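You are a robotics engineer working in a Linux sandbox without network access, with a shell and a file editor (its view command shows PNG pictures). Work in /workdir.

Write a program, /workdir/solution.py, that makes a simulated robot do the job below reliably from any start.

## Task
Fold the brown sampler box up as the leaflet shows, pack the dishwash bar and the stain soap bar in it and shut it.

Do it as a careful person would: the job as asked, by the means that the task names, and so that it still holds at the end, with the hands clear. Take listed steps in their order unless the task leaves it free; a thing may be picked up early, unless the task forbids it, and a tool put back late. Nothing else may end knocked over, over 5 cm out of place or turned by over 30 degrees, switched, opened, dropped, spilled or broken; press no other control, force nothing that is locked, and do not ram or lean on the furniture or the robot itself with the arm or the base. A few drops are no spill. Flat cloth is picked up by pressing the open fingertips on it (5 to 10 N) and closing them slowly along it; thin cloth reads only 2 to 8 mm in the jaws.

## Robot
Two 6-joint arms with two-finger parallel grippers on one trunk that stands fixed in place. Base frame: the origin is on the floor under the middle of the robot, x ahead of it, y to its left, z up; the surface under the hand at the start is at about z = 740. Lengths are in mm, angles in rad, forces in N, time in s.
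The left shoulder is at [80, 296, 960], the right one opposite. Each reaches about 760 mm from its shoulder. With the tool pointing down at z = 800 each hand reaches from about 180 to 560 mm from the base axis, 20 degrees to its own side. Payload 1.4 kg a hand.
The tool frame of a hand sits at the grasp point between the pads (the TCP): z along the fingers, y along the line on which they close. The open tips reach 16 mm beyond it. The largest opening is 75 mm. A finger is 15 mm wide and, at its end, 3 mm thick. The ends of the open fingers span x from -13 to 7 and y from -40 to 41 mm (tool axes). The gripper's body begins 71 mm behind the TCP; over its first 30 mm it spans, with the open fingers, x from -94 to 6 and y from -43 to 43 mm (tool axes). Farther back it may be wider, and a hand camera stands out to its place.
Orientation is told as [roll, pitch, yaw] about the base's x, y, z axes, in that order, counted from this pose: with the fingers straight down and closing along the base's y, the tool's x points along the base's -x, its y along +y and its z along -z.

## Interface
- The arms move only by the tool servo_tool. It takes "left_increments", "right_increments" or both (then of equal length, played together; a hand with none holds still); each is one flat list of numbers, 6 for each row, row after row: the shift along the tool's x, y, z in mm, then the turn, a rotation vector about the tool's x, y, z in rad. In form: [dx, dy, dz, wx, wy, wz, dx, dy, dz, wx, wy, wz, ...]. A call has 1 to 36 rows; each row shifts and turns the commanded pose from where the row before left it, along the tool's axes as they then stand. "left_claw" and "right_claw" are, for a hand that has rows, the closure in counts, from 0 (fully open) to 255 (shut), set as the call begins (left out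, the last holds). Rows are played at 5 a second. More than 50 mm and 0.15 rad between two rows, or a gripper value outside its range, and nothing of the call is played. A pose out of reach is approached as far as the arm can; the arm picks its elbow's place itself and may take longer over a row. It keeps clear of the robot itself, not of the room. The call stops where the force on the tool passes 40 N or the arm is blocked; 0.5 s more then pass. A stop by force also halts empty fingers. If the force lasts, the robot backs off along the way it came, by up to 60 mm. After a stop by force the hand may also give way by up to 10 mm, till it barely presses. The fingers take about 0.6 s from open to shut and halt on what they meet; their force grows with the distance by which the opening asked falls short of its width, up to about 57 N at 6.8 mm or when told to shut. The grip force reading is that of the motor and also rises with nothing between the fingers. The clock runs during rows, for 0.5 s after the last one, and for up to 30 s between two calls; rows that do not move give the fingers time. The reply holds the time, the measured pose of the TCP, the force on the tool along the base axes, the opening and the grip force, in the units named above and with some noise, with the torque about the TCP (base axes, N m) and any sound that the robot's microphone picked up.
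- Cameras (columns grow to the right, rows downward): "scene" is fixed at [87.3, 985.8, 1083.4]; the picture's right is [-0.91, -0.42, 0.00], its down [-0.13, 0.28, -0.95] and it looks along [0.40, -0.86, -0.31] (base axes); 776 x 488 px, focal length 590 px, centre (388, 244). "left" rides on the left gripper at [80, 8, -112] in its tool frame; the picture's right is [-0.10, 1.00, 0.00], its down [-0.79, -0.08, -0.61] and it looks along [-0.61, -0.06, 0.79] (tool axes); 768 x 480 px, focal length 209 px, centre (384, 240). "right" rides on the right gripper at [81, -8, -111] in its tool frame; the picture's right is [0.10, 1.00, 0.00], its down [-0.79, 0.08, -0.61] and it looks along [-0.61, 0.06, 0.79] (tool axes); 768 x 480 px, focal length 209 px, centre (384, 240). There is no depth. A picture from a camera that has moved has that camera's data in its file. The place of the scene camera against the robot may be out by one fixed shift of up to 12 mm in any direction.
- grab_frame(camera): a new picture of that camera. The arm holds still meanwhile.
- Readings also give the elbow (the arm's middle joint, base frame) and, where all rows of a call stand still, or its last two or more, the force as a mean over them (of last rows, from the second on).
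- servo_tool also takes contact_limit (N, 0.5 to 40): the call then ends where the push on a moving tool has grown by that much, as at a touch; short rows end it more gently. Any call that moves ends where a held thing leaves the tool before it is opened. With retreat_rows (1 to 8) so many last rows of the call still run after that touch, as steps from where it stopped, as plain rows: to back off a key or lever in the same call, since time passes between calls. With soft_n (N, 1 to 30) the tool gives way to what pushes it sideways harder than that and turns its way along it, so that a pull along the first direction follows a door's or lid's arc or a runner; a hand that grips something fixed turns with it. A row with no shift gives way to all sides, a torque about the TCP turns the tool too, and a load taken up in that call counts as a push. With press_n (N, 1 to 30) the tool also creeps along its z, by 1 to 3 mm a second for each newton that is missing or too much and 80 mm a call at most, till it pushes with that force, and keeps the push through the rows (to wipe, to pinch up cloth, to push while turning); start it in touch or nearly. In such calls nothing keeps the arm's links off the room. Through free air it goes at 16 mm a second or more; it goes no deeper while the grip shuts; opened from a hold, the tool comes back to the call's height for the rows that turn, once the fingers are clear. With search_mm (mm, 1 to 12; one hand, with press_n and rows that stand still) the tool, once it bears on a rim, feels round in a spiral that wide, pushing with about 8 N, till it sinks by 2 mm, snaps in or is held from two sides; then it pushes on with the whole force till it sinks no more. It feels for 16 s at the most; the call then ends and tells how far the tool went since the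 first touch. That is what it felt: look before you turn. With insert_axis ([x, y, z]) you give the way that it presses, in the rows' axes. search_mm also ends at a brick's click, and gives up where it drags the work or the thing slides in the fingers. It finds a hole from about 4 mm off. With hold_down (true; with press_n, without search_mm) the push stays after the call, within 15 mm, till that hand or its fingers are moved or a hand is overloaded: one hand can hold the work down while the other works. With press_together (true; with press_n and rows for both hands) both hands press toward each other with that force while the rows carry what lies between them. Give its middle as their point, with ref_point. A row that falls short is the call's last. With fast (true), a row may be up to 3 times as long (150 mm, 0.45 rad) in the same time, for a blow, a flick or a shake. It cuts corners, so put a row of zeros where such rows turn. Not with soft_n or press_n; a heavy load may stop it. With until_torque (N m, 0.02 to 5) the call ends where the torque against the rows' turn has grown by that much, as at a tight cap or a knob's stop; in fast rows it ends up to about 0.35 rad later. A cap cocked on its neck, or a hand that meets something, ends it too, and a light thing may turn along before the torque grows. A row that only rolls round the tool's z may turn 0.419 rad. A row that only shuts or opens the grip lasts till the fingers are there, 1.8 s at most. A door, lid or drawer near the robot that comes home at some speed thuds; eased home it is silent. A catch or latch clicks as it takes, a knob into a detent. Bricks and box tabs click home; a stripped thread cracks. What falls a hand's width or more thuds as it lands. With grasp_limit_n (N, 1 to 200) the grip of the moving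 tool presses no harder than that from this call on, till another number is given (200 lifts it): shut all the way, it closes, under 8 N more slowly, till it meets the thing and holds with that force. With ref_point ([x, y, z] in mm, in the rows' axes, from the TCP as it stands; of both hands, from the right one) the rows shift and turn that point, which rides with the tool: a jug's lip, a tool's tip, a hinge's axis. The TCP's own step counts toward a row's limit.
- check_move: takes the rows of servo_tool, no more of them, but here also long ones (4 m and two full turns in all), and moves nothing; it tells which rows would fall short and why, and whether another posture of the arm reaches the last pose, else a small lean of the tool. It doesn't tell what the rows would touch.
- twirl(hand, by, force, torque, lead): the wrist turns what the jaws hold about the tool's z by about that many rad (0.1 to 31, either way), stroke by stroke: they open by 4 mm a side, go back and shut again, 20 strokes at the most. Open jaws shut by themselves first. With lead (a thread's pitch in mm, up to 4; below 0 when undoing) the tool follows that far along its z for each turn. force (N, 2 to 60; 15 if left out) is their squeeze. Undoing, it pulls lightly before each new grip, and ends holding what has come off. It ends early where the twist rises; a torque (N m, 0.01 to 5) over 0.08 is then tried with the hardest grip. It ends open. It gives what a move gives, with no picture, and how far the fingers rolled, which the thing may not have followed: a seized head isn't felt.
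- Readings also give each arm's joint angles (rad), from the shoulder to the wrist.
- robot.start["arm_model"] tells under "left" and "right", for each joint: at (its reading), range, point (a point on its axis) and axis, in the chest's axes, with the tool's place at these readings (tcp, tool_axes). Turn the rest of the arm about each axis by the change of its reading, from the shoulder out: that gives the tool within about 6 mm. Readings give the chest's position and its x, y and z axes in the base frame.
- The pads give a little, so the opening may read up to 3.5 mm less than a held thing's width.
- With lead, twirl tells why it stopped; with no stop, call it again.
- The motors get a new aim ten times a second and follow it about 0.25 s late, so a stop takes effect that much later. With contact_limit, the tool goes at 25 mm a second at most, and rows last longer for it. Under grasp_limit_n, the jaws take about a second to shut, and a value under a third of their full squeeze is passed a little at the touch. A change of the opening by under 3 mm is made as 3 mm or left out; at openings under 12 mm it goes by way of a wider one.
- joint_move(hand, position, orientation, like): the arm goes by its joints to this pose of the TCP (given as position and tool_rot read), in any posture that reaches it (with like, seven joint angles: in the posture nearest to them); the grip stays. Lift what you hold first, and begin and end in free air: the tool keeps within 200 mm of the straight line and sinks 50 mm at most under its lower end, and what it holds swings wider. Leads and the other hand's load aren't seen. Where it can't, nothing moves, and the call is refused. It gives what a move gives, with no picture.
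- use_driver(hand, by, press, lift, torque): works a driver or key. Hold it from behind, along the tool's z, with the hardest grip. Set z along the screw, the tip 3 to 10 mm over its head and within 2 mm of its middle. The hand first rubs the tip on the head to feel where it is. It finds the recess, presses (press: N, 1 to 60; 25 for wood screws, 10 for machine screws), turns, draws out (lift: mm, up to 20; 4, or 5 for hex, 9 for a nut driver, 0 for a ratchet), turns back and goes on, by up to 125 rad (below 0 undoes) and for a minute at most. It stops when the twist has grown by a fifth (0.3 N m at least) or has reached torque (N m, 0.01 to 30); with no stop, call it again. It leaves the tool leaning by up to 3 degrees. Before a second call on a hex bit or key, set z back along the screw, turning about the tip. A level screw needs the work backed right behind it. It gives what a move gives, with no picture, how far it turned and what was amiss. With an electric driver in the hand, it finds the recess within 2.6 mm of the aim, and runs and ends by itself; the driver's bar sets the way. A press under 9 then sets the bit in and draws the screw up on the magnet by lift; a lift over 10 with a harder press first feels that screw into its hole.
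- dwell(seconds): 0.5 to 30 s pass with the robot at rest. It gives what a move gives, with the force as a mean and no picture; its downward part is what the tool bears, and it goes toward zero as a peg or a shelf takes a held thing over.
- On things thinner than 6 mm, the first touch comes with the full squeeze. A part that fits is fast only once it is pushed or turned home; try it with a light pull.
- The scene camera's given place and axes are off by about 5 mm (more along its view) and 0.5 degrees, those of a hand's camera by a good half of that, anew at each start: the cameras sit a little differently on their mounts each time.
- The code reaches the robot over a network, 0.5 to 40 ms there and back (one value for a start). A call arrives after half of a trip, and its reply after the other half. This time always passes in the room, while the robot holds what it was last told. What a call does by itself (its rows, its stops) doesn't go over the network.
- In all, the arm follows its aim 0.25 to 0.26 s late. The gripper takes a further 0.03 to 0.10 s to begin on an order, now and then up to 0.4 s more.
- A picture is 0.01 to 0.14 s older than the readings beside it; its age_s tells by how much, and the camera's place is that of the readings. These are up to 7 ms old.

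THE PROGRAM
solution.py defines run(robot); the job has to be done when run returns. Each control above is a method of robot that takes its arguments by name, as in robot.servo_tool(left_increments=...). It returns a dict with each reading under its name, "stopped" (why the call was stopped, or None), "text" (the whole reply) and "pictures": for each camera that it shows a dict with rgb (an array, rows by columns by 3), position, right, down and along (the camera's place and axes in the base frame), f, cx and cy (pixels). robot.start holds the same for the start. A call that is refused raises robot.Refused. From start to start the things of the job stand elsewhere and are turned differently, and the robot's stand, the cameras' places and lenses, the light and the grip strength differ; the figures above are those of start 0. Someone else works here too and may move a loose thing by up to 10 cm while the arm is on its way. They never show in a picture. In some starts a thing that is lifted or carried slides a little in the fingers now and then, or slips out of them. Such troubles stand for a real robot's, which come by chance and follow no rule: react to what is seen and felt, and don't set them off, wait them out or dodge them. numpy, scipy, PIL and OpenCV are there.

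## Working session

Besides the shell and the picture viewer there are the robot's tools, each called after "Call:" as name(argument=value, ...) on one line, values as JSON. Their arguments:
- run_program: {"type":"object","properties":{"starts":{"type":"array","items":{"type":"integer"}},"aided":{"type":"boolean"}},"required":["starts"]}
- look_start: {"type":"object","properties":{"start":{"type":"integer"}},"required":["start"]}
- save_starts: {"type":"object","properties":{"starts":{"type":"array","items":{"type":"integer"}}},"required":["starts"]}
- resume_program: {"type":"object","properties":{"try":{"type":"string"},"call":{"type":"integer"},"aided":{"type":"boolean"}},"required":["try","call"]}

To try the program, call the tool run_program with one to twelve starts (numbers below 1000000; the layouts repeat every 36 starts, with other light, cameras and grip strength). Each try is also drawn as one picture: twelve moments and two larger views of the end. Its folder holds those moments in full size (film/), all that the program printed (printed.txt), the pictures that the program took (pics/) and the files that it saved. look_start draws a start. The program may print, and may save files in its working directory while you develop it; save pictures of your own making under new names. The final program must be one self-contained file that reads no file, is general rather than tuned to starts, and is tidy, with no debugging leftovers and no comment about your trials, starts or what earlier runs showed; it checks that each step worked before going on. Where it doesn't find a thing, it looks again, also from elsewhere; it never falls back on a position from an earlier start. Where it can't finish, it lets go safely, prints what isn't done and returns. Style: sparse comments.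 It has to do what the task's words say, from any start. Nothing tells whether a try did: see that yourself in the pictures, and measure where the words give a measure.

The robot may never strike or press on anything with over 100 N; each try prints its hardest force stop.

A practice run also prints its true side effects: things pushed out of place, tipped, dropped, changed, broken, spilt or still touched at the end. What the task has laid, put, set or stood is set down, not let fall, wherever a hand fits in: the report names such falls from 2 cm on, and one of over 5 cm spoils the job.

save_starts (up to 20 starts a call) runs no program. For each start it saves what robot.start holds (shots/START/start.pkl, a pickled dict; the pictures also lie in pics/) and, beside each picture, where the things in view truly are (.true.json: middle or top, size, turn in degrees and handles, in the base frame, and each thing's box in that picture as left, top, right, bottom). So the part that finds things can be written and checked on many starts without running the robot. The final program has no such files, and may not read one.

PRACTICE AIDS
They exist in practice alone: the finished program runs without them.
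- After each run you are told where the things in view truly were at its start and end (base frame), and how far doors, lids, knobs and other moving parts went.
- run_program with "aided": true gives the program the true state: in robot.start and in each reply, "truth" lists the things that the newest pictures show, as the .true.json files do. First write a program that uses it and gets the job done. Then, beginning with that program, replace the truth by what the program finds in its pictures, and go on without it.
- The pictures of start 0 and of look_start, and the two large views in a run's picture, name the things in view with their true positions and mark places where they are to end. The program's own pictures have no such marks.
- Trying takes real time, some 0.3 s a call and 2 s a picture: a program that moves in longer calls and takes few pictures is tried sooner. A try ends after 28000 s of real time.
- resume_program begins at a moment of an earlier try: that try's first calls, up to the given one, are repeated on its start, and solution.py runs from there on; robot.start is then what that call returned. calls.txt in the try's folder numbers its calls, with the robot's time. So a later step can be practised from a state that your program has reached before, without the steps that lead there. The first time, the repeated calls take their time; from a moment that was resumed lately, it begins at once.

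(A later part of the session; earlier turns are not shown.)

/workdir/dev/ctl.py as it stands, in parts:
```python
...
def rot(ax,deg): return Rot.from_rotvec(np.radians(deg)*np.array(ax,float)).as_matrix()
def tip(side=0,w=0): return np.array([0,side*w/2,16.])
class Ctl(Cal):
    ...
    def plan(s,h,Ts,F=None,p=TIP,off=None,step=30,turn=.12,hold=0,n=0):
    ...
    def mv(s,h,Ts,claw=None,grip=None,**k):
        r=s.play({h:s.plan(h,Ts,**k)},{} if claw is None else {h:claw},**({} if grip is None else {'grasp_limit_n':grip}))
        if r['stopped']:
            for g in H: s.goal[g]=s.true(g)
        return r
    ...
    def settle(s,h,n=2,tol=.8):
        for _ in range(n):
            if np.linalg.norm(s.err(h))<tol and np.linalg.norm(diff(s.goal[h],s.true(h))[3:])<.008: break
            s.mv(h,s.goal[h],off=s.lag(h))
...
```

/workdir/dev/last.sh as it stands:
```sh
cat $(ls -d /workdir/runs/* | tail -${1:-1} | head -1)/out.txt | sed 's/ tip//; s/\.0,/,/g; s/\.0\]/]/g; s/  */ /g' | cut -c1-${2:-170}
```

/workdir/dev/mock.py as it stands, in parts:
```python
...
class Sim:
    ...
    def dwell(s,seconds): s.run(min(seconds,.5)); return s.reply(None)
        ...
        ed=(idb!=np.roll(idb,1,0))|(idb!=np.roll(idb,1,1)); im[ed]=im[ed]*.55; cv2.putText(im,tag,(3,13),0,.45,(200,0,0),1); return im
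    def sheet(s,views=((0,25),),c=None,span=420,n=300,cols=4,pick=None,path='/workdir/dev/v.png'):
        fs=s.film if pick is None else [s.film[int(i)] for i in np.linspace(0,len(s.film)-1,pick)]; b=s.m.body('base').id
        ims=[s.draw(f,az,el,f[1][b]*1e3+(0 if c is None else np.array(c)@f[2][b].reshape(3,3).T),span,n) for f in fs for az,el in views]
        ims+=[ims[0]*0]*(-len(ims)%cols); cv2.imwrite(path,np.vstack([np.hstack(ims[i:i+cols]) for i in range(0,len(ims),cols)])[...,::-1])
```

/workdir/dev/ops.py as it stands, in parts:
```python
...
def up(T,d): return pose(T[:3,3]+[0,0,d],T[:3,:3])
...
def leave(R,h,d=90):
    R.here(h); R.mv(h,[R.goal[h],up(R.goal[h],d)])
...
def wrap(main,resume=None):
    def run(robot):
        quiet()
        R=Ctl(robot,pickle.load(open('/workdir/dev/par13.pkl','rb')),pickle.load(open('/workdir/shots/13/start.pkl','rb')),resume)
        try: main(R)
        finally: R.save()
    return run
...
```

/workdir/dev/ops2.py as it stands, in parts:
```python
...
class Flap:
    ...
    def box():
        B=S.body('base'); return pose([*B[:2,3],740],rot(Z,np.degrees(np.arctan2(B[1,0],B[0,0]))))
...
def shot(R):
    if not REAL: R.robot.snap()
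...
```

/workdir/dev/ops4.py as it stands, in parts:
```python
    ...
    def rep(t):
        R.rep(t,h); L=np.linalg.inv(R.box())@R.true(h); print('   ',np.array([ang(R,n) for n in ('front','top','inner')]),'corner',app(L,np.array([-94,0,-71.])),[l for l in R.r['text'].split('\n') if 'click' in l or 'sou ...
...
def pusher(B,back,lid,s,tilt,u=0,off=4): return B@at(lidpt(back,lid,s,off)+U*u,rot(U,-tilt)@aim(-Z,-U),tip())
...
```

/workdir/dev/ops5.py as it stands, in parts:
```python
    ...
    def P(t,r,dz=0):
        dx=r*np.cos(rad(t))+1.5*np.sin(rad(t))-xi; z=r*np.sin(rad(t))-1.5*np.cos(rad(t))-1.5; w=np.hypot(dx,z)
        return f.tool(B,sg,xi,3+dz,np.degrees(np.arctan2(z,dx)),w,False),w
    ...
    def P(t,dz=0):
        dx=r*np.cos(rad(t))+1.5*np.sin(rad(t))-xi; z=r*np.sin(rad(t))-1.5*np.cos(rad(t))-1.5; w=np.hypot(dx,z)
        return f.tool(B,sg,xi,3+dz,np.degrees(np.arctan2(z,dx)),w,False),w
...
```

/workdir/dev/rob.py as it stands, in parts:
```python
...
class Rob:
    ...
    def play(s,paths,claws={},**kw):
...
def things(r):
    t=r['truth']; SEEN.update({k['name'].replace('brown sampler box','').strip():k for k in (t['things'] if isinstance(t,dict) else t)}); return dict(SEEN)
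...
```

Call:
resume_program(try="038_start13", call=341, aided=true)

```text
start 13: the program ran to its end; ended at 782 s after 68 calls; force stops 1, the hardest at 47 N; side effects: none; picture: runs/039_start13/film.png
truly, at the start (base frame, mm): brown sampler box middle [452.0, 91.0, 741.0], turned 4.0 degrees; dishwash bar middle [325.0, -253.0, 749.0], turned 169.0 degrees; brown sampler box inside top [452.0, 93.0, 743.0], turned 4.0 degrees; stain soap bar middle [450.0, -267.0, 749.0], turned 138.0 degrees; brown sampler box left lid wing middle [331.0, 302.0, 741.0], turned to 0.0 degrees (shut 90.0, open 0.0); brown sampler box inner wall middle [466.0, -84.0, 741.0], turned to 0.0 degrees (shut 90.0, open 0.0); brown sampler box left front ear middle [346.0, -25.0, 741.0], turned to -0.0 degrees (shut 90.0, open 0.0); brown sampler box lid flap middle [428.0, 407.0, 741.0], turned to 0.0 degrees (shut 90.0, open 0.0); brown sampler box wall top middle [463.0, -52.0, 741.0], turned to -0.0 degrees (shut 90.0, open 0.0); brown sampler box lid middle [436.0, 307.0, 741.0], turned to 0.0 degrees (shut 90.0, open 0.0); brown sampler box front wall middle [461.0, -20.0, 741.0], turned to -0.0 degrees (shut 90.0, open 0.0); brown sampler box left back ear middle [329.0, 189.0, 741.0], turned to 0.0 degrees (shut 90.0, open 0.0); brown sampler box left side middle [337.0, 82.0, 741.0], turned to -0.0 degrees (shut 90.0, open 0.0); brown sampler box back wall middle [444.0, 201.0, 741.0], turned to -0.0 degrees (shut 90.0, open 0.0); brown sampler box right lid wing middle [539.0, 318.0, 741.0], turned to 0.0 degrees (shut 90.0, open 0.0); brown sampler box right front ear middle [576.0, -7.0, 741.0], turned to -0.0 degrees (shut 90.0, open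 0.0)
truly, at the end (base frame, mm): brown sampler box middle [370.0, 26.0, 741.0], turned 0.0 degrees; dishwash bar middle [405.0, 20.0, 752.0], turned -89.0 degrees; brown sampler box inside top [370.0, 27.0, 743.0], turned 0.0 degrees; stain soap bar middle [336.0, 22.0, 752.0], turned -89.0 degrees; brown sampler box wall top middle [371.0, -53.0, 800.0], turned to 86.6 degrees (shut 90.0, open 0.0); brown sampler box front wall middle [371.0, -56.0, 771.0], turned to 89.5 degrees (shut 90.0, open 0.0); brown sampler box inner wall middle [371.0, -49.0, 771.0], turned to 92.7 degrees (shut 90.0, open 0.0); brown sampler box lid flap middle [370.0, 143.0, 942.0], turned to 80.0 degrees (shut 90.0, open 0.0); brown sampler box left front ear middle [313.0, -53.0, 771.0], turned to 89.6 degrees (shut 90.0, open 0.0); brown sampler box right lid wing middle [447.0, 136.0, 865.0], turned to 101.6 degrees (shut 90.0, open 0.0); brown sampler box left lid wing middle [292.0, 136.0, 865.0], turned to 101.5 degrees (shut 90.0, open 0.0); brown sampler box lid middle [370.0, 157.0, 859.0], turned to 37.7 degrees (shut 90.0, open 0.0); brown sampler box right side middle [457.0, 26.0, 771.0], turned to 89.0 degrees (shut 90.0, open 0.0); brown sampler box left side middle [283.0, 25.0, 771.0], turned to 89.0 degrees (shut 90.0, open 0.0); brown sampler box right back ear middle [428.0, 104.0, 771.0], turned to 90.1 degrees (shut 90.0, open 0.0); brown sampler box left back ear middle [312.0, 103.0, 771.0], turned to 90.1 degrees (shut 90.0, open 0.0)
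truly, parts that move: brown sampler box left lid wing turns from 90 (shut) to 0 (open) degrees: 0 at the start, 0 to 172 on the way, 101.5 at the end; brown sampler box inner wall turns from 90 (shut) to 0 (open) degrees: 0 at the start, 0 to 105.2 on the way, 92.7 at the end; brown sampler box left front ear turns from 90 (shut) to 0 (open) degrees: -0 at the start, -0 to 90 on the way, 89.6 at the end; brown sampler box lid flap turns from 90 (shut) to 0 (open) degrees: 0 at the start, 0 to 134.5 on the way, 80 at the end; brown sampler box wall top turns from 90 (shut) to 0 (open) degrees: -0 at the start, -0 to 86.6 on the way, 86.6 at the end; brown sampler box lid turns from 90 (shut) to 0 (open) degrees: 0 at the start, -1.7 to 71.2 on the way, 37.7 at the end; brown sampler box front wall turns from 90 (shut) to 0 (open) degrees: -0 at the start, -0 to 90.4 on the way, 89.5 at the end; brown sampler box left back ear turns from 90 (shut) to 0 (open) degrees: 0 at the start, 0 to 90.1 on the way, 90.1 at the end
```

```bash
cd /workdir; sh dev/last.sh 1 400
```

```text
pinch flap 1>42 set 19.1 [ 1. -2.]
under l t684 [-39.2 312.1 8.5] [ 4 5 -3] w50.8 g1 [372, 30, 742] 0.0 t0 wato=77 inwa=103 frwa=90 rifrea=90 lefrea=90 leliwi=102 risi=89 lifl=19 lesi=89 riliwi=102 ribaea=90 
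bite l t685 [-46. 306.3 24.5] [ 3 3 32] w2.3 g60 [372, 25, 742] 0.0 t0 lifl=67 
risen l t687 [-39.9 302.6 31.1] [3 3 2] w2.2 g60 [372, 25, 742] 0.0 t0 lifl=74 
bent l t688 [-38.8 295. 32.8] [3 1 1] w2.2 g60 [372, 26, 742] 0.0 t0 lifl=88 
bent l t691 [-38.3 272.6 25.8] [-6 4 3] w2.2 g60 [373, 27, 742] 0.0 t0 lifl=134 
bent l t701 [-34.7 293.9 33. ] [ 4 2 -1] w2.2 g61 [373, 33, 742] 1.0 t0 lifl=92 
unreachable left [333.4 190.4 962. ] 21.1 [0.6 0.5 1.3 1.5 2. 0.6]
lifted l t707 [-38.5 170.3 209.3] [-5 4 4] w2.2 g60 [375, 28, 742] -1.0 t0 li=8 lifl=60 
unreachable left [333.4 190.4 962. ] 21.1 [0.6 0.5 1.3 1.5 2. 0.6]
rest l t711 [-26.5 261.1 143.5] [ 1 0 -3] w40.1 g0 [369, 32, 743] 1.0 t1 wato=75 inwa=105 li=-1 lifl=79 
MARK flap 712.9
bar r t720 [ -51.1 -283.6 2.5] [ 0 0 14] w51.7 g25 [370, 32, 741] 1.0 t0 bawa=7 lebaea=90 
put r t728 [33.4 -2.5 8.6] [-4 -3 2] w58.7 g0 [370, 32, 741] 1.0 t0 
[404, 27, 752]
bar r t739 [ 71.6 -301.6 2.3] [-5 -1 6] w51.7 g22 [370, 32, 741] 1.0 t0 
put r t749 [-36.3 -2.3 7.4] [1 0 1] w58.7 g0 [370, 32, 741] 1.0 t0 
[336, 28, 752]
packed r t750 [-32.6 2.8 107.5] [ 1 1 -3] w58.7 g0 [370, 32, 741] 1.0 t0 
MARK packed 750.0
stop r t755 [ -1.1 -86.4 37.5] [-5 -2 3] w0.0 g46 [370, 32, 741] 1.0 t0 
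back l t763 [ -7.2 85. 189.3] [-6 2 -1] w0.0 g45 [371, 28, 741] 0.0 t0 li=8 bawa=84 
lid28 l t764 [ -7.8 29.6 171.4] [-6 4 0] w0.0 g45 [371, 28, 741] 0.0 t0 li=25 bawa=90 
lid44 l t765 [ -8.4 1.8 147.7] [-7 4 1] w0.0 g45 [371, 29, 741] 0.0 t0 li=42 
lid60 l t766 [ -6.9 -15.6 121.2] [-7 4 0] w0.0 g45 [371, 29, 741] 0.0 t0 li=58 
MARK 60 765.6
lid68 l t769 [ -3.3 -21.2 104.5] [1 0 3] w0.0 g45 [371, 30, 741] 0.0 t0 li=66 
tuck r t771 [ -0.6 -71.4 87.1] [ 1 -2 3] w0.0 g46 [371, 30, 741] 0.0 t0 lifl=98 
lid76 l t773 [ -1.8 -24.9 96. ] [ 3 4 16] w0.0 g45 [371, 30, 741] 0.0 t0 li=70 
away r t774 [ 4.2 -131.2 137.8] [ 1 0 -3] w0.0 g46 [371, 29, 741] 0.0 t0 
STOP stopped in row 4 (left hand): the force on the tool passed its limit at 47 N (the rea
shut l t775 [ -2.2 -24.5 94.8] [ 1 3 11] w0.0 g0 [370, 26, 741] 0.0 t0 wato=87 inwa=93 
[]
end l t782 [ -2.4 -23.4 176. ] [-3 1 -3] w0.0 g0 [370, 26, 741] 0.0 t0 li=38 lifl=80 
{'wall top': 86.6, 'inner wall': 92.7, 'front wall': 89.5, 'right front ear': 89.6, 'left front ear': 89.6, 'left lid wing': 101.5, 'lid': 37.7, 'right side': 89, 'lid flap': 80, 'left side': 89, 'right lid wing': 101.6, 'back wall': 90.2, 'right back ear': 90.1, 'left back ear': 89.7}
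```

```bash
cd /workdir; cat >> dev/ops5.py <<'E'
def both(R,a,b,n=4):
    pa=R.plan(a[0],a[1],n=n,off=R.off[a[0]]); pb=R.plan(b[0],b[1],n=n,off=R.off[b[0]]); R.play({a[0]:pa,b[0]:pb})
def tuck(R,h='left',g='right',s=110,ug=0,ul=0):
    B=R.box(); P=lambda b,l,s,t:pusher(B,b,l,s,t,ul)
    Q=lambda v,z:B@at([ug,v,z],rot(U,35)@aim(-Z,-U),tip()+[0,3*np.sign(aim(-Z,-U)[1,1]),0])
    R.mv(g,[Q(-115,45),Q(-115,90),Q(-105,90)],claw=255,grip=200); R.settle(g,1)
    R.mv(h,P(91,66,s,20)); R.settle(h,1); R.rep('lid66',h); shot(R)
    R.mv(g,Q(-62,88),off=R.off[g],step=10); R.settle(g,1); R.rep('tuck',g); shot(R)
    both(R,(h,P(91,75,s,20)),(g,Q(-66,74))); R.rep('lid75',h); R.rep('lid75',g); shot(R)
    R.mv(g,[Q(-100,80),up(Q(-130,90),50)]); R.rep('away',g)
    for l in (82,86,90):
        R.mv(h,P(90,l,s,20),F=[0,0,-6],hold=1); R.rep('shut',h); print(R.r['text'].split('heard')[1:]); shot(R)
    leave(R,h); R.r=R.robot.dwell(seconds=5); R.rep('end',h); print({n:t['now'] for n,t in things(R.r).items() if 'now' in t}); shot(R)
E
cat > solution.py <<'E'
import sys,re; sys.path.insert(0,'/workdir/dev')
from ops5 import *
def main(R):
    things(R.r); tuck(R)
import ops2
run=wrap(main,'039_start13')
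E
grep -n " 765.6 s" runs/039_start13/calls.txt
```

```text
398:398 765.6 s servo_tool
```

Call:
resume_program(try="039_start13", call=398, aided=true)

```text
start 13: the program ran to its end; ended at 784 s after 13 calls; force stops 0; side effects: none; picture: runs/040_start13/film.png
truly, at the start (base frame, mm): brown sampler box middle [452.0, 91.0, 741.0], turned 4.0 degrees; dishwash bar middle [325.0, -253.0, 749.0], turned 169.0 degrees; brown sampler box inside top [452.0, 93.0, 743.0], turned 4.0 degrees; stain soap bar middle [450.0, -267.0, 749.0], turned 138.0 degrees; brown sampler box left lid wing middle [331.0, 302.0, 741.0], turned to 0.0 degrees (shut 90.0, open 0.0); brown sampler box inner wall middle [466.0, -84.0, 741.0], turned to 0.0 degrees (shut 90.0, open 0.0); brown sampler box left front ear middle [346.0, -25.0, 741.0], turned to -0.0 degrees (shut 90.0, open 0.0); brown sampler box lid flap middle [428.0, 407.0, 741.0], turned to 0.0 degrees (shut 90.0, open 0.0); brown sampler box wall top middle [463.0, -52.0, 741.0], turned to -0.0 degrees (shut 90.0, open 0.0); brown sampler box lid middle [436.0, 307.0, 741.0], turned to 0.0 degrees (shut 90.0, open 0.0); brown sampler box front wall middle [461.0, -20.0, 741.0], turned to -0.0 degrees (shut 90.0, open 0.0); brown sampler box left back ear middle [329.0, 189.0, 741.0], turned to 0.0 degrees (shut 90.0, open 0.0); brown sampler box left side middle [337.0, 82.0, 741.0], turned to -0.0 degrees (shut 90.0, open 0.0); brown sampler box back wall middle [444.0, 201.0, 741.0], turned to -0.0 degrees (shut 90.0, open 0.0); brown sampler box right lid wing middle [539.0, 318.0, 741.0], turned to 0.0 degrees (shut 90.0, open 0.0); brown sampler box right front ear middle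 [576.0, -7.0, 741.0], turned to -0.0 degrees (shut 90.0, open 0.0)
truly, at the end (base frame, mm): brown sampler box middle [371.0, 30.0, 741.0], turned 0.0 degrees; stain soap bar middle [337.0, 25.0, 752.0], turned -89.0 degrees; brown sampler box lid middle [371.0, 37.0, 799.0], turned to 92.4 degrees (shut 90.0, open 0.0); brown sampler box wall top middle [371.0, -49.0, 801.0], turned to 73.8 degrees (shut 90.0, open 0.0); brown sampler box front wall middle [371.0, -52.0, 771.0], turned to 89.8 degrees (shut 90.0, open 0.0); brown sampler box inner wall middle [371.0, -45.0, 773.0], turned to 105.2 degrees (shut 90.0, open 0.0); brown sampler box lid flap middle [371.0, -41.0, 774.0], turned to 87.5 degrees (shut 90.0, open 0.0); brown sampler box right front ear middle [429.0, -48.0, 771.0], turned to 89.6 degrees (shut 90.0, open 0.0); brown sampler box right lid wing middle [449.0, 34.0, 777.0], turned to 101.5 degrees (shut 90.0, open 0.0); brown sampler box left lid wing middle [293.0, 33.0, 777.0], turned to 101.5 degrees (shut 90.0, open 0.0); brown sampler box right side middle [458.0, 30.0, 771.0], turned to 89.4 degrees (shut 90.0, open 0.0); brown sampler box left side middle [284.0, 29.0, 771.0], turned to 89.4 degrees (shut 90.0, open 0.0); brown sampler box back wall middle [371.0, 112.0, 771.0], turned to 87.9 degrees (shut 90.0, open 0.0); brown sampler box right back ear middle [428.0, 108.0, 771.0], turned to 89.7 degrees (shut 90.0, open 0.0); brown sampler box left back ear middle [313.0, 108.0, 771.0], turned to 89.7 degrees (shut 90.0, open 0.0); box leaflet middle [769.0, 74.0, 873.0], turned -106.0 degrees
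truly, parts that move: brown sampler box left lid wing turns from 90 (shut) to 0 (open) degrees: 0 at the start, 0 to 101.8 on the way, 101.5 at the end; brown sampler box inner wall turns from 90 (shut) to 0 (open) degrees: 0 at the start, 0 to 105.2 on the way, 105.2 at the end; brown sampler box left front ear turns from 90 (shut) to 0 (open) degrees: -0 at the start, -0 to 90 on the way, 89.6 at the end; brown sampler box lid flap turns from 90 (shut) to 0 (open) degrees: 0 at the start, 0 to 134.5 on the way, 87.5 at the end; brown sampler box wall top turns from 90 (shut) to 0 (open) degrees: -0 at the start, -0 to 77.3 on the way, 73.8 at the end; brown sampler box lid turns from 90 (shut) to 0 (open) degrees: 0 at the start, -1.3 to 92.5 on the way, 92.4 at the end; brown sampler box front wall turns from 90 (shut) to 0 (open) degrees: -0 at the start, -0 to 90.4 on the way, 89.8 at the end; brown sampler box left back ear turns from 90 (shut) to 0 (open) degrees: 0 at the start, 0 to 89.7 on the way, 89.7 at the end
```

```bash
cd /workdir; sh dev/last.sh 1 400
```

```text
lid66 l t769 [ -2.8 -20.5 106.6] [-3 3 3] w0.0 g46 [371, 30, 741] 0.0 t0 wato=74 frwa=90 inwa=105 li=65 rifrea=90 lifl=79 lefrea=90 leliwi=102 riliwi=102 risi=89 lesi=89 bawa=90 
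tuck r t772 [ -1.3 -65.4 87.1] [-6 -5 3] w0.0 g46 [371, 30, 741] 0.0 t0 lifl=106 
lid75 l t773 [ -2.2 -25.2 91. ] [0 0 4] w0.0 g45 [371, 30, 741] 0.0 t0 li=75 
lid75 r t773 [ -0.2 -68. 74. ] [-1 -2 3] w0.0 g45 [371, 30, 741] 0.0 t0 
away r t774 [ 4.1 -133.6 139.3] [ 0 2 -4] w0.0 g46 [371, 30, 741] 0.0 t0 lifl=97 
shut l t775 [ -1.2 -24.5 75.2] [-4 3 3] w0.0 g45 [371, 30, 741] 0.0 t0 li=85 lifl=93 bawa=87 
[]
shut l t776 [ -1.5 -25.1 67.7] [0 1 4] w0.0 g45 [371, 30, 741] 0.0 t0 li=88 lifl=91 
[]
shut l t777 [ -1.2 -25.2 60.1] [0 0 4] w0.0 g45 [371, 30, 741] 0.0 t0 li=92 lifl=87 
[]
end l t784 [ -1.6 -25.7 147.5] [ 2 0 -2] w0.0 g45 [371, 30, 741] 0.0 t0 
{'wall top': 73.8, 'front wall': 89.8, 'inner wall': 105.2, 'lid': 92.4, 'right front ear': 89.6, 'lid flap': 87.5, 'left front ear': 89.6, 'left lid wing': 101.5, 'right lid wing': 101.5, 'right side': 89.4, 'left side': 89.4, 'back wall': 87.9}
```

View /workdir/runs/040_start13/film.png

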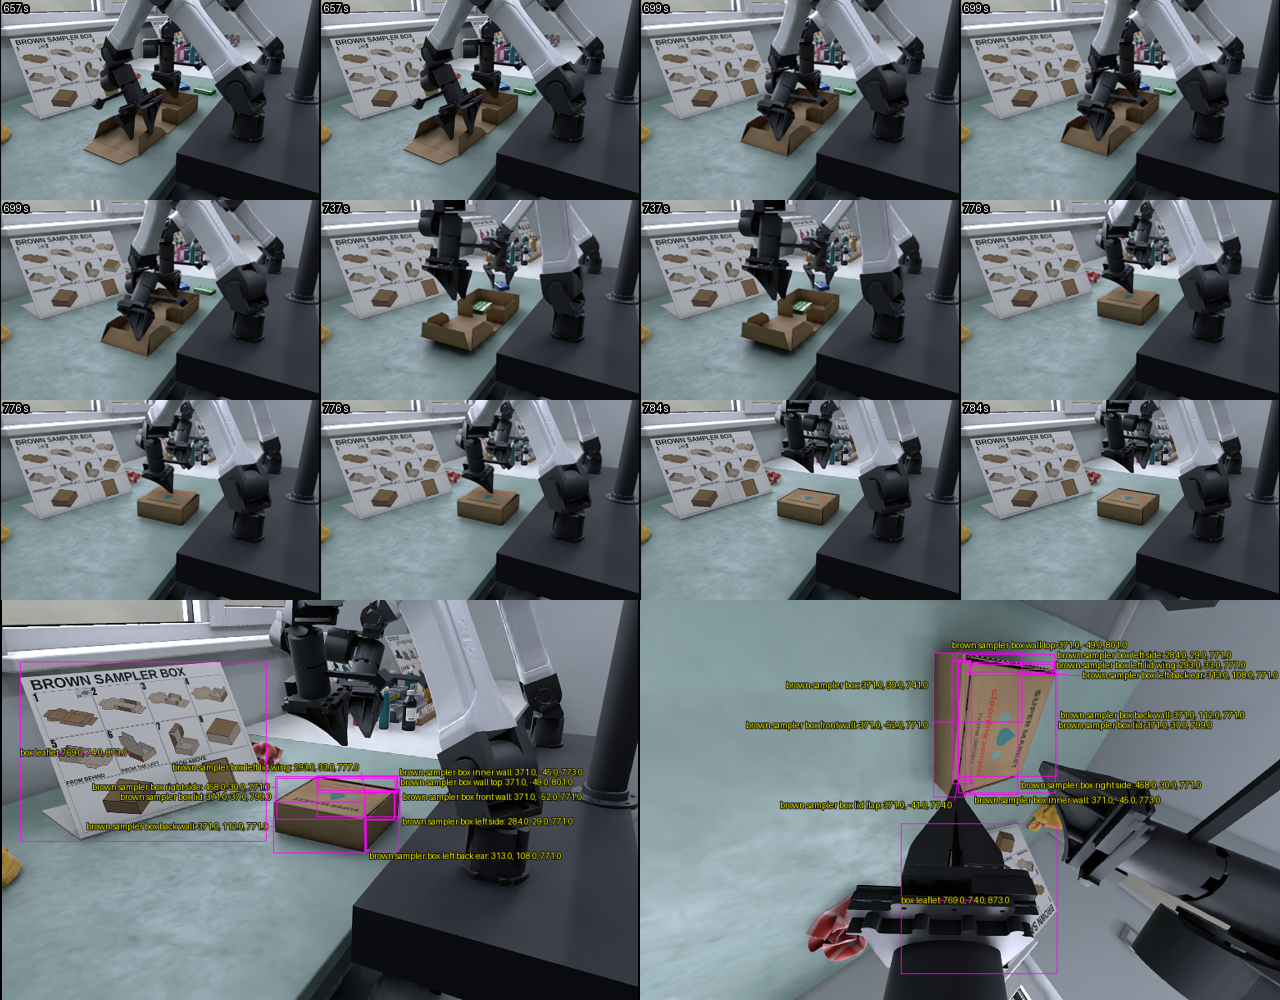

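```bash
cd /workdir; ls runs/040_start13 runs/040_start13/*/ | head -40; python3 - <<'E'
import pickle,json
L=pickle.load(open('runs/040_start13/log.pkl','rb'))
print(L[-1][2]['text'])
t=L[-1][2]['truth']; t=t['things'] if isinstance(t,dict) else t
for k in t[:4]: print(k)
print({k:type(v) for k,v in L[-1][2].items()})
print(L[-1][2]['pictures'].keys())
E
```

```text
runs/040_start13:
calls.txt
film
film.png
log.pkl
out.txt
printed.txt
solution.py

runs/040_start13/film/:
00_657s.png
01_657s.png
02_699s.png
03_699s.png
04_699s.png
05_737s.png
06_737s.png
07_776s.png
08_776s.png
09_776s.png
10_784s.png
11_784s.png
time_s: 778.4
left_position: [379.9, 11.9, 900.9]
left_tool_rot: [-0.314, 0.009, -0.042]
left_force: [2.2, -0.1, -2.5]
left_torque: [-0.04, -0.1, 0.02]
left_gripper_width: 0.0
left_grip_force: 45.0
left_joint angles: [0.576, 0.641, 0.0, 1.332, 1.014, 1.297, 0.557]
left_elbow: [209.0, 202.9, 1172.0]
right_position: [373.0, -110.8, 893.4]
right_tool_rot: [0.611, -0.028, -0.003]
right_force: [1.2, 1.3, -2.9]
right_torque: [-0.08, -0.05, -0.05]
right_gripper_width: 0.0
right_grip_force: 46.5
right_joint angles: [0.26, 0.386, 0.0, 1.84, 0.71, 0.991, 0.316]
right_elbow: [174.7, -269.0, 1205.0]
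left joints allow a turn about the tool's z of: [2.618, -1.396]
chest position: [0.0, 0.0, 960.0]
chest axes: [[1.0, 0.0, 0.0], [0.0, 1.0, 0.0], [0.0, 0.0, 1.0]]
stops so far: 1, the hardest at 40 N
{'name': 'brown sampler box', 'centre': [371.0, 30.0, 741.0], 'size': [173.0, 163.0, 3.0], 'yaw': 0.0, 'tilt': 0, 'foot_top_z': [740.0, 743.0]}
{'name': 'dishwash bar', 'centre': [406.0, 23.0, 752.0], 'size': [88.0, 52.0, 18.0], 'yaw': -89.0, 'tilt': 0, 'foot_top_z': [743.0, 761.0]}
{'name': 'brown sampler box inside', 'top': [371.0, 31.0, 743.0], 'size': [146.0, 126.0], 'yaw': 0.0}
{'name': 'stain soap bar', 'centre': [337.0, 25.0, 752.0], 'size': [88.0, 52.0, 18.0], 'yaw': -89.0, 'tilt': 0, 'foot_top_z': [743.0, 761.0]}
{'stopped': <class 'NoneType'>, 'text': <class 'str'>, 'time_s': <class 'float'>, 'left_position': <class 'list'>, 'left_tool_rot': <class 'list'>, 'left_force': <class 'list'>, 'left_torque': <class 'list'>, 'left_gripper_width': <class 'float'>, 'left_grip_force': <class 'float'>, 'left_joint angles': <class 'list'>, 'left_elbow': <class 'list'>, 'right_position': <class 'list'>, 'right_tool_rot': <class 'list'>, 'right_force': <class 'list'>, 'right_torque': <class 'list'>, 'right_gripper_width': <class 'float'>, 'right_grip_force': <class 'float'>, 'right_joint angles': <class 'list'>, 'right_elbow': <class 'list'>, "left joints allow a turn about the tool's z of": <class 'list'>, 'chest position': <class 'list'>, 'chest axes': <class 'list'>, 'stops so far': <class 'str'>, 'truth': <class 'list'>, 'pictures': <class 'dict'>}
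dict_keys([])
```

```bash
cd /workdir; cat dev/cal3.py dev/lay.py; cat runs/020_start13/solution.py; cat runs/036_start13/solution.py; cat runs/028_start13/solution.py; python3 dev/lay.py | cut -c1-200; ls shots/0 shots/0/pics
```

```text
import sys; sys.path.insert(0,'dev')
from rob import *
from scipy.optimize import least_squares
_,st,data=pickle.load(open('dev/cal.pkl','rb'))
np.set_printoptions(precision=2)
def grav(ch,q):
    T,J,P=ch.fk(q,True); A=J[3:].T
    pts=[(P[1]+P[2])/2,(P[2]+P[3])/2,P[4],(P[5]+T[:3,3])/2*0+P[5]*.6+T[:3,3]*.4]; ms=[1.4,1.0,.8,.8]; first=[1,2,3,5]
    return np.array([sum(np.cross(p-P[i],[0,0,-9.81e-3*m])@A[i] for p,m,f in zip(pts,ms,first) if f>=i) for i in range(6)])
for h in H:
    ch=Chain(st,h); D=data[h]; G=[grav(ch,d[0]) for d in D]
    for use in ('omb',):
        def res(x,raw=False):
            out=[]
            for (q,qc,M,X,Ct,n),g in zip(D,G):
                dq=x[:6]*.03
                if 'g' in use: dq=dq+x[18:24]*.005*g
                if 'l' in use: dq=dq+x[24:30]*.005*np.tanh((qc-q)/.003)
                if 's' in use: dq=dq+x[30:36]*.02*(q-ch.at)
                T=ch.fk(q+dq)@np.linalg.inv(ch.fk(q))@M
                if 'b' in use: c=ch.pt[0]; T=pose(c,np.eye(3))@se3(x[12:18]*[4,4,4,.01,.01,.01])@pose(-c,np.eye(3))@T
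                Xm=X@se3(x[6:12]*[3,3,3,.006,.006,.006]) if 'm' in use else X
                d=diff(Ct@np.linalg.inv(Xm),T); out.append(np.r_[d[:3],np.degrees(d[3:])*3])
            return np.array(out) if raw else np.r_[np.ravel(out),x*.5]
        s=least_squares(res,np.zeros(36),loss='soft_l1'); r=res(s.x,True)
        print(h,use,'rms',np.sqrt((r**2).mean(0))/[1,1,1,3,3,3],'off',np.degrees(s.x[:6]*.03))
    print('mount',s.x[6:12]*[3,3,3,.34,.34,.34],'base',s.x[12:18]*[4,4,4,.57,.57,.57],'\ng',s.x[18:24]*.29,'l',s.x[24:30]*.29,'s',s.x[30:36]*.02)
    globals().setdefault('par',{})[h]=s.x
pickle.dump(par,open('dev/par13.pkl','wb'))
import json,sys,pickle; sys.path.insert(0,'/workdir/dev')
from rob import *
for n in range(36):
    th={}
    for c in ('scene','left','right'):
        for t in json.load(open(f'/workdir/shots/{n}/pics/000_{c}.true.json'))['things']: th[t['name']]=t
    f=lambda k:(f"{th[k]['centre'][0]:4.0f} {th[k]['centre'][1]:5.0f} {th[k]['yaw']:5.0f}" if k in th else '   -')
    s=pickle.load(open(f'/workdir/shots/{n}/start.pkl','rb'))
    print(f'{n:2d}',f('brown sampler box'),'|',f('dishwash bar'),'|',f('stain soap bar'),'|',np.round(s['pictures']['scene']['position']).astype(int),[k for k in th if 'sampler' not in k and 'bar' not in k])
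L=pickle.load(open('/workdir/runs/011_start13/log.pkl','rb'))
for k,c,r in L[1:6]:
    if k=='move': print(c['left'][:3,3],r['left_position'],r['left_force'],r['time_s'])
import sys; sys.path.insert(0,'/workdir/dev')
from ops2 import *
def main(R):
    h='left'
    for n,sg,at1,at2,holds in (('sideL',1,(350,110,25),(345,110,20),(0,10,30,60)),('sideR',-1,(370,110,15),(390,70,0),(30,))):
        f=FL[n]
        for k in range(4):
            if pinch(R,h,f,sg)>16: break
        for k in range(3):
            B,r=grab(R,h,f,sg,8,0)
            if ang(R,n)>65: break
            release(R,h,75); print('again',ang(R,n))
        B=carry(R,h,B,frame(*at1)); R.rep('carried',h)
        for t in holds:
            bend(R,h,f,sg,B,r,147)
            for k in range(0,t,30): R.r=R.robot.dwell(seconds=min(30,t)); R.rep('dwelt',h)
            bend(R,h,f,sg,B,r,85)
            if len(holds)>1: R.mv(h,R.goal[h],claw=counts(25),n=3); R.rep(f'set{t}',h); R.mv(h,R.goal[h],claw=255,n=2)
        B=carry(R,h,B,frame(*at2)); release(R,h); R.rep('free',h); R.mark(n)
        R.pic('left'); R.pic('scene')
run=wrap(main)
import sys,re; sys.path.insert(0,'/workdir/dev')
from ops4 import *
def main(R):
    things(R.r); h='right'; f=FL['inner']
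    if sys.modules['ops2'].REAL: r=np.linalg.norm(app(np.linalg.inv(R.box())@R.true(h),tip())[1:]-chain(0,ang(R,'top'),0,0)[1:]); print(r)
    else: B,r=grab(R,h,f,1,k=15); carry(R,h,B,frame(370,50,0))
    R.settle(h,1); hold(R,'left'); lift(R,h,r); rollover(R,h); unhold(R,'left'); R.rep('end','left')
run=wrap(main,'028_start13')
import sys,re; sys.path.insert(0,'/workdir/dev')
from ops3 import *
def main(R):
    things(R.r); front(R,B1=frame(370,40,0)); R.mark('lifted'); rollover(R,'right'); leave(R,'left'); R.rep('end','left'); R.mark('front')
run=wrap(main,'027_start13')
 0  488   236    18 |  364  -214   -69 |  553  -215   106 | [  87  986 1083] []
 1  378   344     0 |  299  -233    21 |  479  -234  -166 | [ 179 1070 1273] []
 2  500   200   -23 |  493  -235   -10 |  634  -219   -55 | [  -1 1190 1396] []
 3  387   181    22 |  340  -275    78 |  466  -262   -20 | [  50  974 1047] []
 4  494   226   140 |  358  -318  -124 |  499  -303   -93 | [ 519  855 1231] []
 5  489   118    41 |  348  -279  -180 |  540  -249   -45 | [ 514  927 1154] []
 6  468   211    -5 |  466  -197   -20 |  594  -228     8 | [-107  742 1315] []
 7  450   190   152 |  332  -189    -8 |  467  -188   -38 | [  -4 -873 1128] ['trial disinfectant bottle']
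 8  465   196    10 |  355  -190   -93 |  505  -212   140 | [ 188  996 1171] []
 9  438    55    17 |  372  -289   108 |  485  -244   111 | [ 360 -948 1099] ['yellow t-shirt']
10  476   279   160 |  471  -206     6 |  620  -205    43 | [  26  825 1153] []
11  380   252  -178 |  330  -207   118 |  508  -198    39 | [ -34  835 1055] []
12  475   403   -12 |  358  -131   162 |  535  -122   120 | [ 249 1188 1093] []
13  452    91     4 |  325  -253   169 |  450  -267   138 | [  14  798 1122] []
14  479   -24   -20 |  386  -325    80 |  534  -369   174 | [ -136 -1048  1190] []
15  358   248   -20 |  321  -289   -87 |  417  -263     0 | [   1 1308 1293] ['box leaflet']
16  466    60    34 |  423  -315   -37 |  607  -315  -131 | [  98 -795 1101] []
17  405   -54     7 |  375  -379   129 |  530  -364   -17 | [ 264 -985 1105] []
18  456   145    -9 |  365  -337    43 |  510  -321    82 | [   31 -1296  1241] ['trial disinfectant bottle']
19  527   232  -170 |  466  -248    38 |  618  -279   -18 | [ 398 1276 1334] []
20  457   128    41 |  356  -187  -161 |  497  -214   -48 | [ 166  912 1151] []
21  416   132     6 |  389  -262   141 |  535  -272    47 | [ -50  818 1086] []
22  478   284  -171 |  455  -285  -163 |  597  -274     5 | [ 102 1180 1392] []
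23  390   134   -35 |  352  -268    16 |  469  -246    31 | [ 332  890 1239] []
24  461   190  -173 |  347  -257   -45 |  503  -266   109 | [ 362 -851 1066] []
25  410   338  -168 |  290  -161   107 |  415  -163  -130 | [ 411 -757 1114] []
26  472   278   -28 |  397  -185   -65 |  546  -237    43 | [ -98 1320 1127] ['trial disinfectant bottle']
27  398   155   -14 |  328  -309   -22 |  515  -315   112 | [ -255 -1550  1276] []
28  392   160   -26 |  308  -327   -80 |  451  -291    14 | [  54 -892 1055] []
29  403   181    10 |  337  -229   128 |  487  -201   -88 | [ 245  972 1141] ['trial disinfectant bottle']
30  446    84     7 |  375  -151   -36 |  582  -185     8 | [ 290  912 1094] ['trial disinfectant bottle']
31  473   203  -162 |  459  -229   -90 |  578  -282   -36 | [ 187 1213 1127] []
32  496   232    24 |  426  -181    43 |  617  -221  -100 | [ -40  891 1151] []
33  332   156   180 |  245  -287    18 |  465  -335   164 | [ -14 1122 1157] []
34  373   263   -13 |  302  -188   135 |  472  -210    64 | [ 135  977 1296] ['trial disinfectant bottle']
35  483   277  -151 |  362  -193   -86 |  608  -176   162 | [-175  674 1213] []
[447.  163.3 766.1] [445.1, 165.9, 768.3] [-0.7, 0.2, 2.2] 3.0
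[446.9 163.2 752. ] [446.1, 165.1, 758.5] [-2.1, 1.7, 11.8] 4.1
[371.6 221.2 752.2] [396.9, 210.4, 757.4] [5.9, -7.1, 17.2] 6.2
[372.  221.9 836.7] [375.9, 218.5, 832.1] [0.7, 0.6, -2.1] 7.3
shots/0:
pics
start.pkl

shots/0/pics:
000_left.json
000_left.png
000_left.true.json
000_right.json
000_right.png
000_right.true.json
000_scene.json
000_scene.png
000_scene.true.json
```

```bash
cd /workdir; python3 - <<'E'
import cv2,numpy as np
ims=[]
for n in (0,4,9,12,14,17,25,33,19):
    ims.append(np.hstack([cv2.resize(cv2.imread(f'shots/{n}/pics/000_{c}.png'),(384,240),interpolation=cv2.INTER_AREA) for c in ('left','right')]))
    cv2.putText(ims[-1],str(n),(5,20),0,.7,(0,0,255),2)
ims.append(ims[0]*0)
cv2.imwrite('dev/v.png',np.vstack([np.hstack(ims[i:i+2]) for i in range(0,10,2)]))
import pickle
for n in range(0,36,3):
    s=pickle.load(open(f'shots/{n}/start.pkl','rb')); print(n,s['left_position'],s['right_position'],s['chest position'],[round(s['pictures'][c]['f']) for c in ('left','right','scene')],s['pictures']['left']['rgb'].shape)
E
```

```text
0 [368.1, 221.0, 953.6] [276.9, -437.1, 952.8] [0.0, 0.0, 959.9] [209, 209, 590] (480, 768, 3)
3 [275.7, 439.2, 952.9] [340.3, -203.3, 953.7] [0.1, 0.0, 960.2] [209, 209, 662] (480, 768, 3)
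6 [353.3, 177.6, 954.0] [259.4, -461.3, 999.0] [-0.2, -0.1, 959.8] [209, 209, 628] (480, 768, 3)
9 [359.4, 475.0, 953.1] [230.6, -492.0, 1012.6] [0.1, 0.1, 959.8] [209, 209, 670] (480, 768, 3)
12 [307.4, 309.7, 953.5] [297.5, -396.9, 952.6] [0.1, -0.0, 959.9] [209, 209, 603] (480, 768, 3)
15 [316.9, 104.7, 954.1] [315.9, -109.7, 953.7] [0.1, -0.2, 960.3] [209, 209, 670] (480, 768, 3)
18 [286.8, 417.0, 988.7] [277.3, -573.2, 954.0] [-0.1, -0.0, 960.0] [209, 209, 670] (480, 768, 3)
21 [310.5, 128.3, 982.9] [314.0, -542.0, 954.7] [0.2, 0.0, 960.0] [209, 209, 605] (480, 768, 3)
24 [317.5, 110.4, 988.8] [362.2, -162.2, 954.1] [-0.1, -0.0, 960.2] [209, 209, 670] (480, 768, 3)
27 [287.2, 422.1, 952.8] [227.1, -495.5, 999.9] [0.2, -0.0, 960.1] [209, 209, 670] (480, 768, 3)
30 [273.6, 443.5, 952.4] [244.8, -477.6, 987.9] [-0.1, 0.0, 960.0] [209, 209, 640] (480, 768, 3)
33 [273.5, 30.7, 996.6] [220.0, -500.9, 1012.6] [-0.2, 0.1, 959.9] [209, 209, 670] (480, 768, 3)
```

View /workdir/dev/v.png

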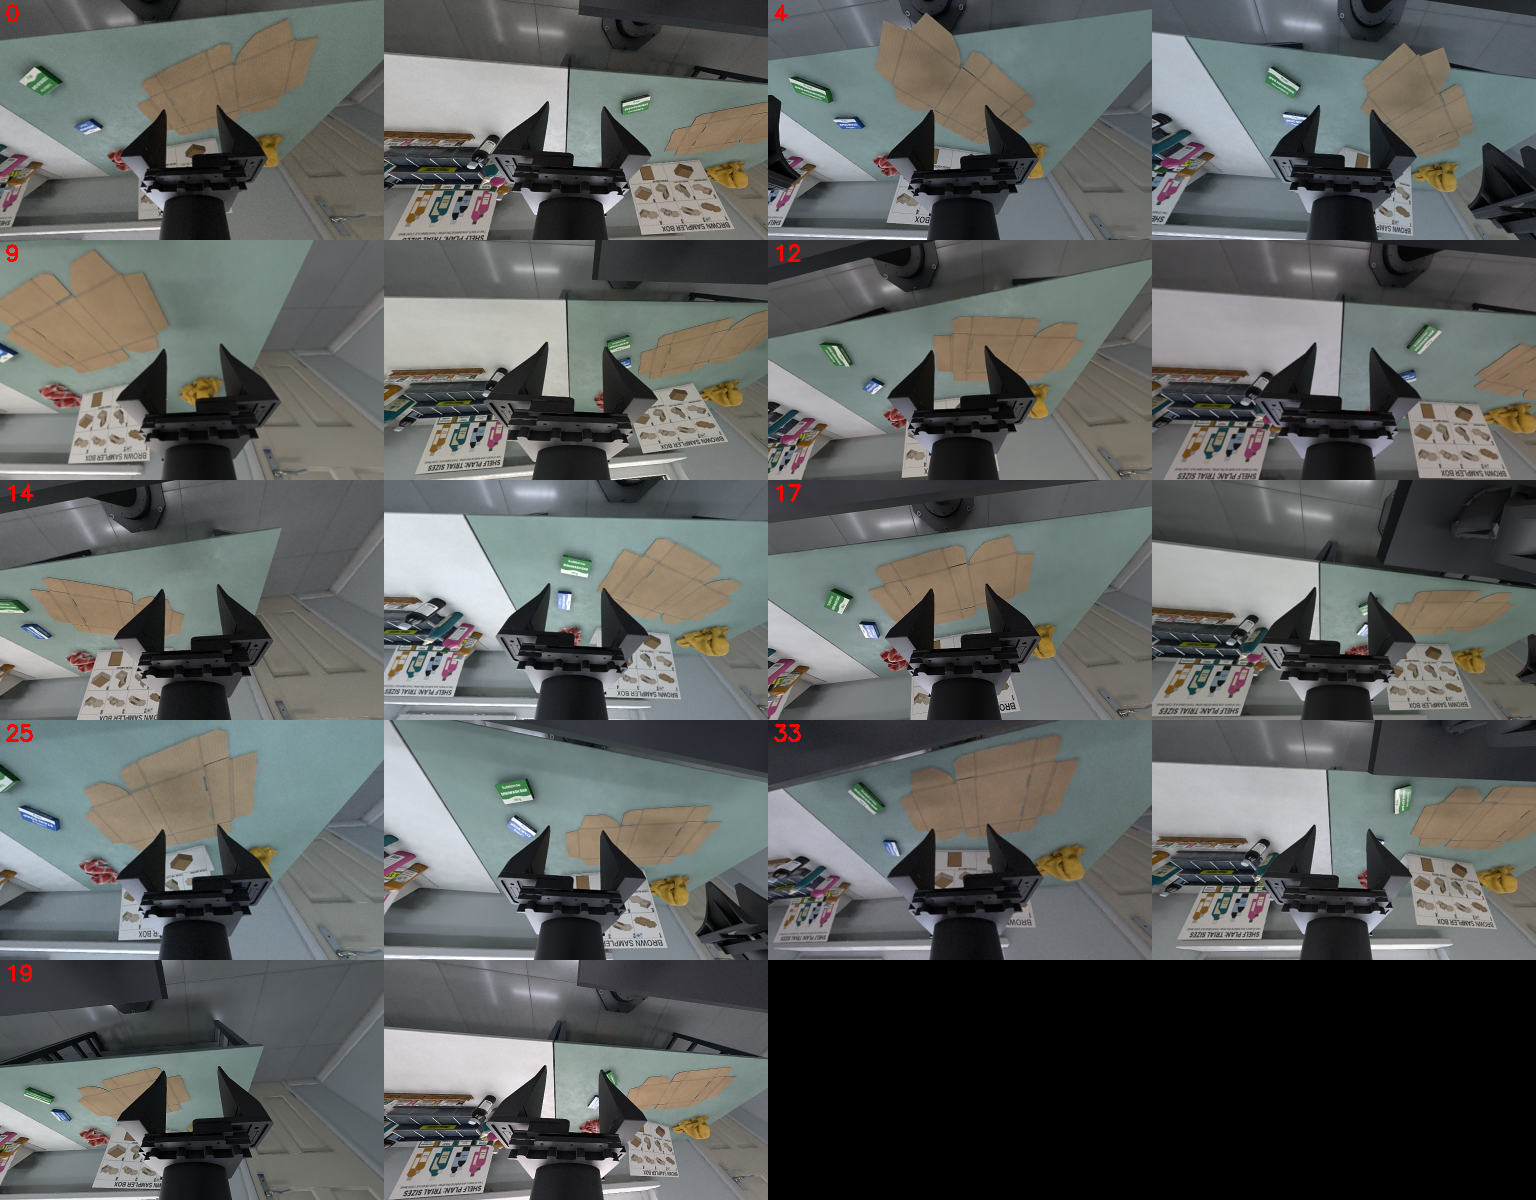

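```bash
cd /workdir; ls runs/*/pics/*.png | grep -v scene | awk -F/ '{print $2}' | uniq -c; ls runs/020_start13/pics; cat > solution.py <<'E'
import sys,re; sys.path.insert(0,'/workdir/dev')
from ops5 import *
def main(R):
    things(R.r); R.mv('right',at([330,-220,900],aim(-Z,-U)))
    B=R.box()
    for p,t in (([340,120,880],0),([330,100,900],-20)):
        R.mv('left',at(p,rot(V,t)@aim(-Z,-U)),claw=0); R.pic('left')
    R.mv('left',at([300,330,900],aim(-Z,-U)))
    for p,t in (([360,-30,880],-20),):
        R.mv('right',at(p,rot(V,t)@aim(-Z,-U)),claw=0); R.pic('right')
run=wrap(main,'038_start13')
E
```

```text
      7 003_start0
     54 004_start13
      6 005_start13
      7 006_start13
      5 007_start13
      4 008_start13
      2 009_start13
      2 010_start13
      2 011_start13
      2 012_start13
      2 013_start13
      2 014_start13
      2 015_start13
      2 016_start13
      2 017_start13
      2 018_start13
      2 019_start13
      4 020_start13
      2 021_start13
      2 030_start13
      1 033_start13
      1 034_start13
000_left.json
000_left.png
000_right.json
000_right.png
000_scene.json
000_scene.png
072_left.json
072_left.png
073_scene.json
073_scene.png
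115_left.json
115_left.png
116_scene.json
116_scene.png
```

```bash
cd /workdir; grep -n " 712.9 s" runs/039_start13/calls.txt; sed -i 's/038_start13/039_start13/' solution.py
```

```text
372:372 712.9 s servo_tool
```

Call:
resume_program(try="039_start13", call=372, aided=true)

```text
start 13: the program ran to its end; ended at 722 s after 8 calls; force stops 0; side effects: none; picture: runs/041_start13/film.png
truly, at the start (base frame, mm): brown sampler box middle [452.0, 91.0, 741.0], turned 4.0 degrees; dishwash bar middle [325.0, -253.0, 749.0], turned 169.0 degrees; brown sampler box inside top [452.0, 93.0, 743.0], turned 4.0 degrees; stain soap bar middle [450.0, -267.0, 749.0], turned 138.0 degrees; brown sampler box left lid wing middle [331.0, 302.0, 741.0], turned to 0.0 degrees (shut 90.0, open 0.0); brown sampler box inner wall middle [466.0, -84.0, 741.0], turned to 0.0 degrees (shut 90.0, open 0.0); brown sampler box left front ear middle [346.0, -25.0, 741.0], turned to -0.0 degrees (shut 90.0, open 0.0); brown sampler box lid flap middle [428.0, 407.0, 741.0], turned to 0.0 degrees (shut 90.0, open 0.0); brown sampler box wall top middle [463.0, -52.0, 741.0], turned to -0.0 degrees (shut 90.0, open 0.0); brown sampler box lid middle [436.0, 307.0, 741.0], turned to 0.0 degrees (shut 90.0, open 0.0); brown sampler box front wall middle [461.0, -20.0, 741.0], turned to -0.0 degrees (shut 90.0, open 0.0); brown sampler box left back ear middle [329.0, 189.0, 741.0], turned to 0.0 degrees (shut 90.0, open 0.0); brown sampler box left side middle [337.0, 82.0, 741.0], turned to -0.0 degrees (shut 90.0, open 0.0); brown sampler box back wall middle [444.0, 201.0, 741.0], turned to -0.0 degrees (shut 90.0, open 0.0); brown sampler box right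 lid wing middle [539.0, 318.0, 741.0], turned to 0.0 degrees (shut 90.0, open 0.0); brown sampler box right front ear middle [576.0, -7.0, 741.0], turned to -0.0 degrees (shut 90.0, open 0.0)
truly, at the end (base frame, mm): brown sampler box middle [370.0, 32.0, 741.0], turned 1.0 degrees; dishwash bar middle [325.0, -253.0, 749.0], turned 169.0 degrees; brown sampler box inside top [370.0, 34.0, 743.0], turned 1.0 degrees; stain soap bar middle [450.0, -267.0, 749.0], turned 138.0 degrees; brown sampler box wall top middle [371.0, -46.0, 800.0], turned to 74.4 degrees (shut 90.0, open 0.0); brown sampler box inner wall middle [371.0, -43.0, 773.0], turned to 104.7 degrees (shut 90.0, open 0.0); brown sampler box front wall middle [371.0, -50.0, 771.0], turned to 89.7 degrees (shut 90.0, open 0.0); brown sampler box left front ear middle [313.0, -47.0, 771.0], turned to 89.6 degrees (shut 90.0, open 0.0); brown sampler box lid flap middle [365.0, 325.0, 790.0], turned to 79.3 degrees (shut 90.0, open 0.0); brown sampler box left side middle [282.0, 31.0, 771.0], turned to 88.7 degrees (shut 90.0, open 0.0); brown sampler box left lid wing middle [289.0, 247.0, 779.0], turned to 101.7 degrees (shut 90.0, open 0.0); brown sampler box right side middle [457.0, 34.0, 771.0], turned to 88.7 degrees (shut 90.0, open 0.0); brown sampler box lid middle [366.0, 247.0, 757.0], turned to -0.8 degrees (shut 90.0, open 0.0); brown sampler box left back ear middle [311.0, 109.0, 771.0], turned to 89.7 degrees (shut 90.0, open 0.0); brown sampler box right back ear middle [426.0, 111.0, 771.0], turned to 89.8 degrees (shut 90.0, open 0.0); brown sampler box right lid wing middle [444.0, 250.0, 779.0], turned to 101.6 degrees (shut 90.0, open 0.0)
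truly, parts that move: brown sampler box left lid wing turns from 90 (shut) to 0 (open) degrees: 0 at the start, 0 to 101.8 on the way, 101.7 at the end; brown sampler box inner wall turns from 90 (shut) to 0 (open) degrees: 0 at the start, 0 to 104.9 on the way, 104.7 at the end; brown sampler box left front ear turns from 90 (shut) to 0 (open) degrees: -0 at the start, -0 to 90 on the way, 89.6 at the end; brown sampler box lid flap turns from 90 (shut) to 0 (open) degrees: 0 at the start, 0 to 134.5 on the way, 79.3 at the end; brown sampler box wall top turns from 90 (shut) to 0 (open) degrees: -0 at the start, -0 to 77.3 on the way, 74.4 at the end; brown sampler box lid turns from 90 (shut) to 0 (open) degrees: 0 at the start, -1.3 to 8.1 on the way, -0.8 at the end; brown sampler box front wall turns from 90 (shut) to 0 (open) degrees: -0 at the start, -0 to 90.4 on the way, 89.7 at the end; brown sampler box left back ear turns from 90 (shut) to 0 (open) degrees: 0 at the start, 0 to 89.7 on the way, 89.7 at the end
```

```bash
cd /workdir; python3 - <<'E'
import cv2,numpy as np,glob
f=sorted(glob.glob('runs/041_start13/pics/*.png'))[-3:]+['runs/020_start13/pics/115_left.png']; print(f)
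im=[cv2.imread(x) for x in f]
cv2.imwrite('dev/v.png',np.vstack([np.hstack(im[:2]),np.hstack(im[2:])]))
E
```

```text
['runs/041_start13/pics/426_left.png', 'runs/041_start13/pics/428_left.png', 'runs/041_start13/pics/431_right.png', 'runs/020_start13/pics/115_left.png']
```

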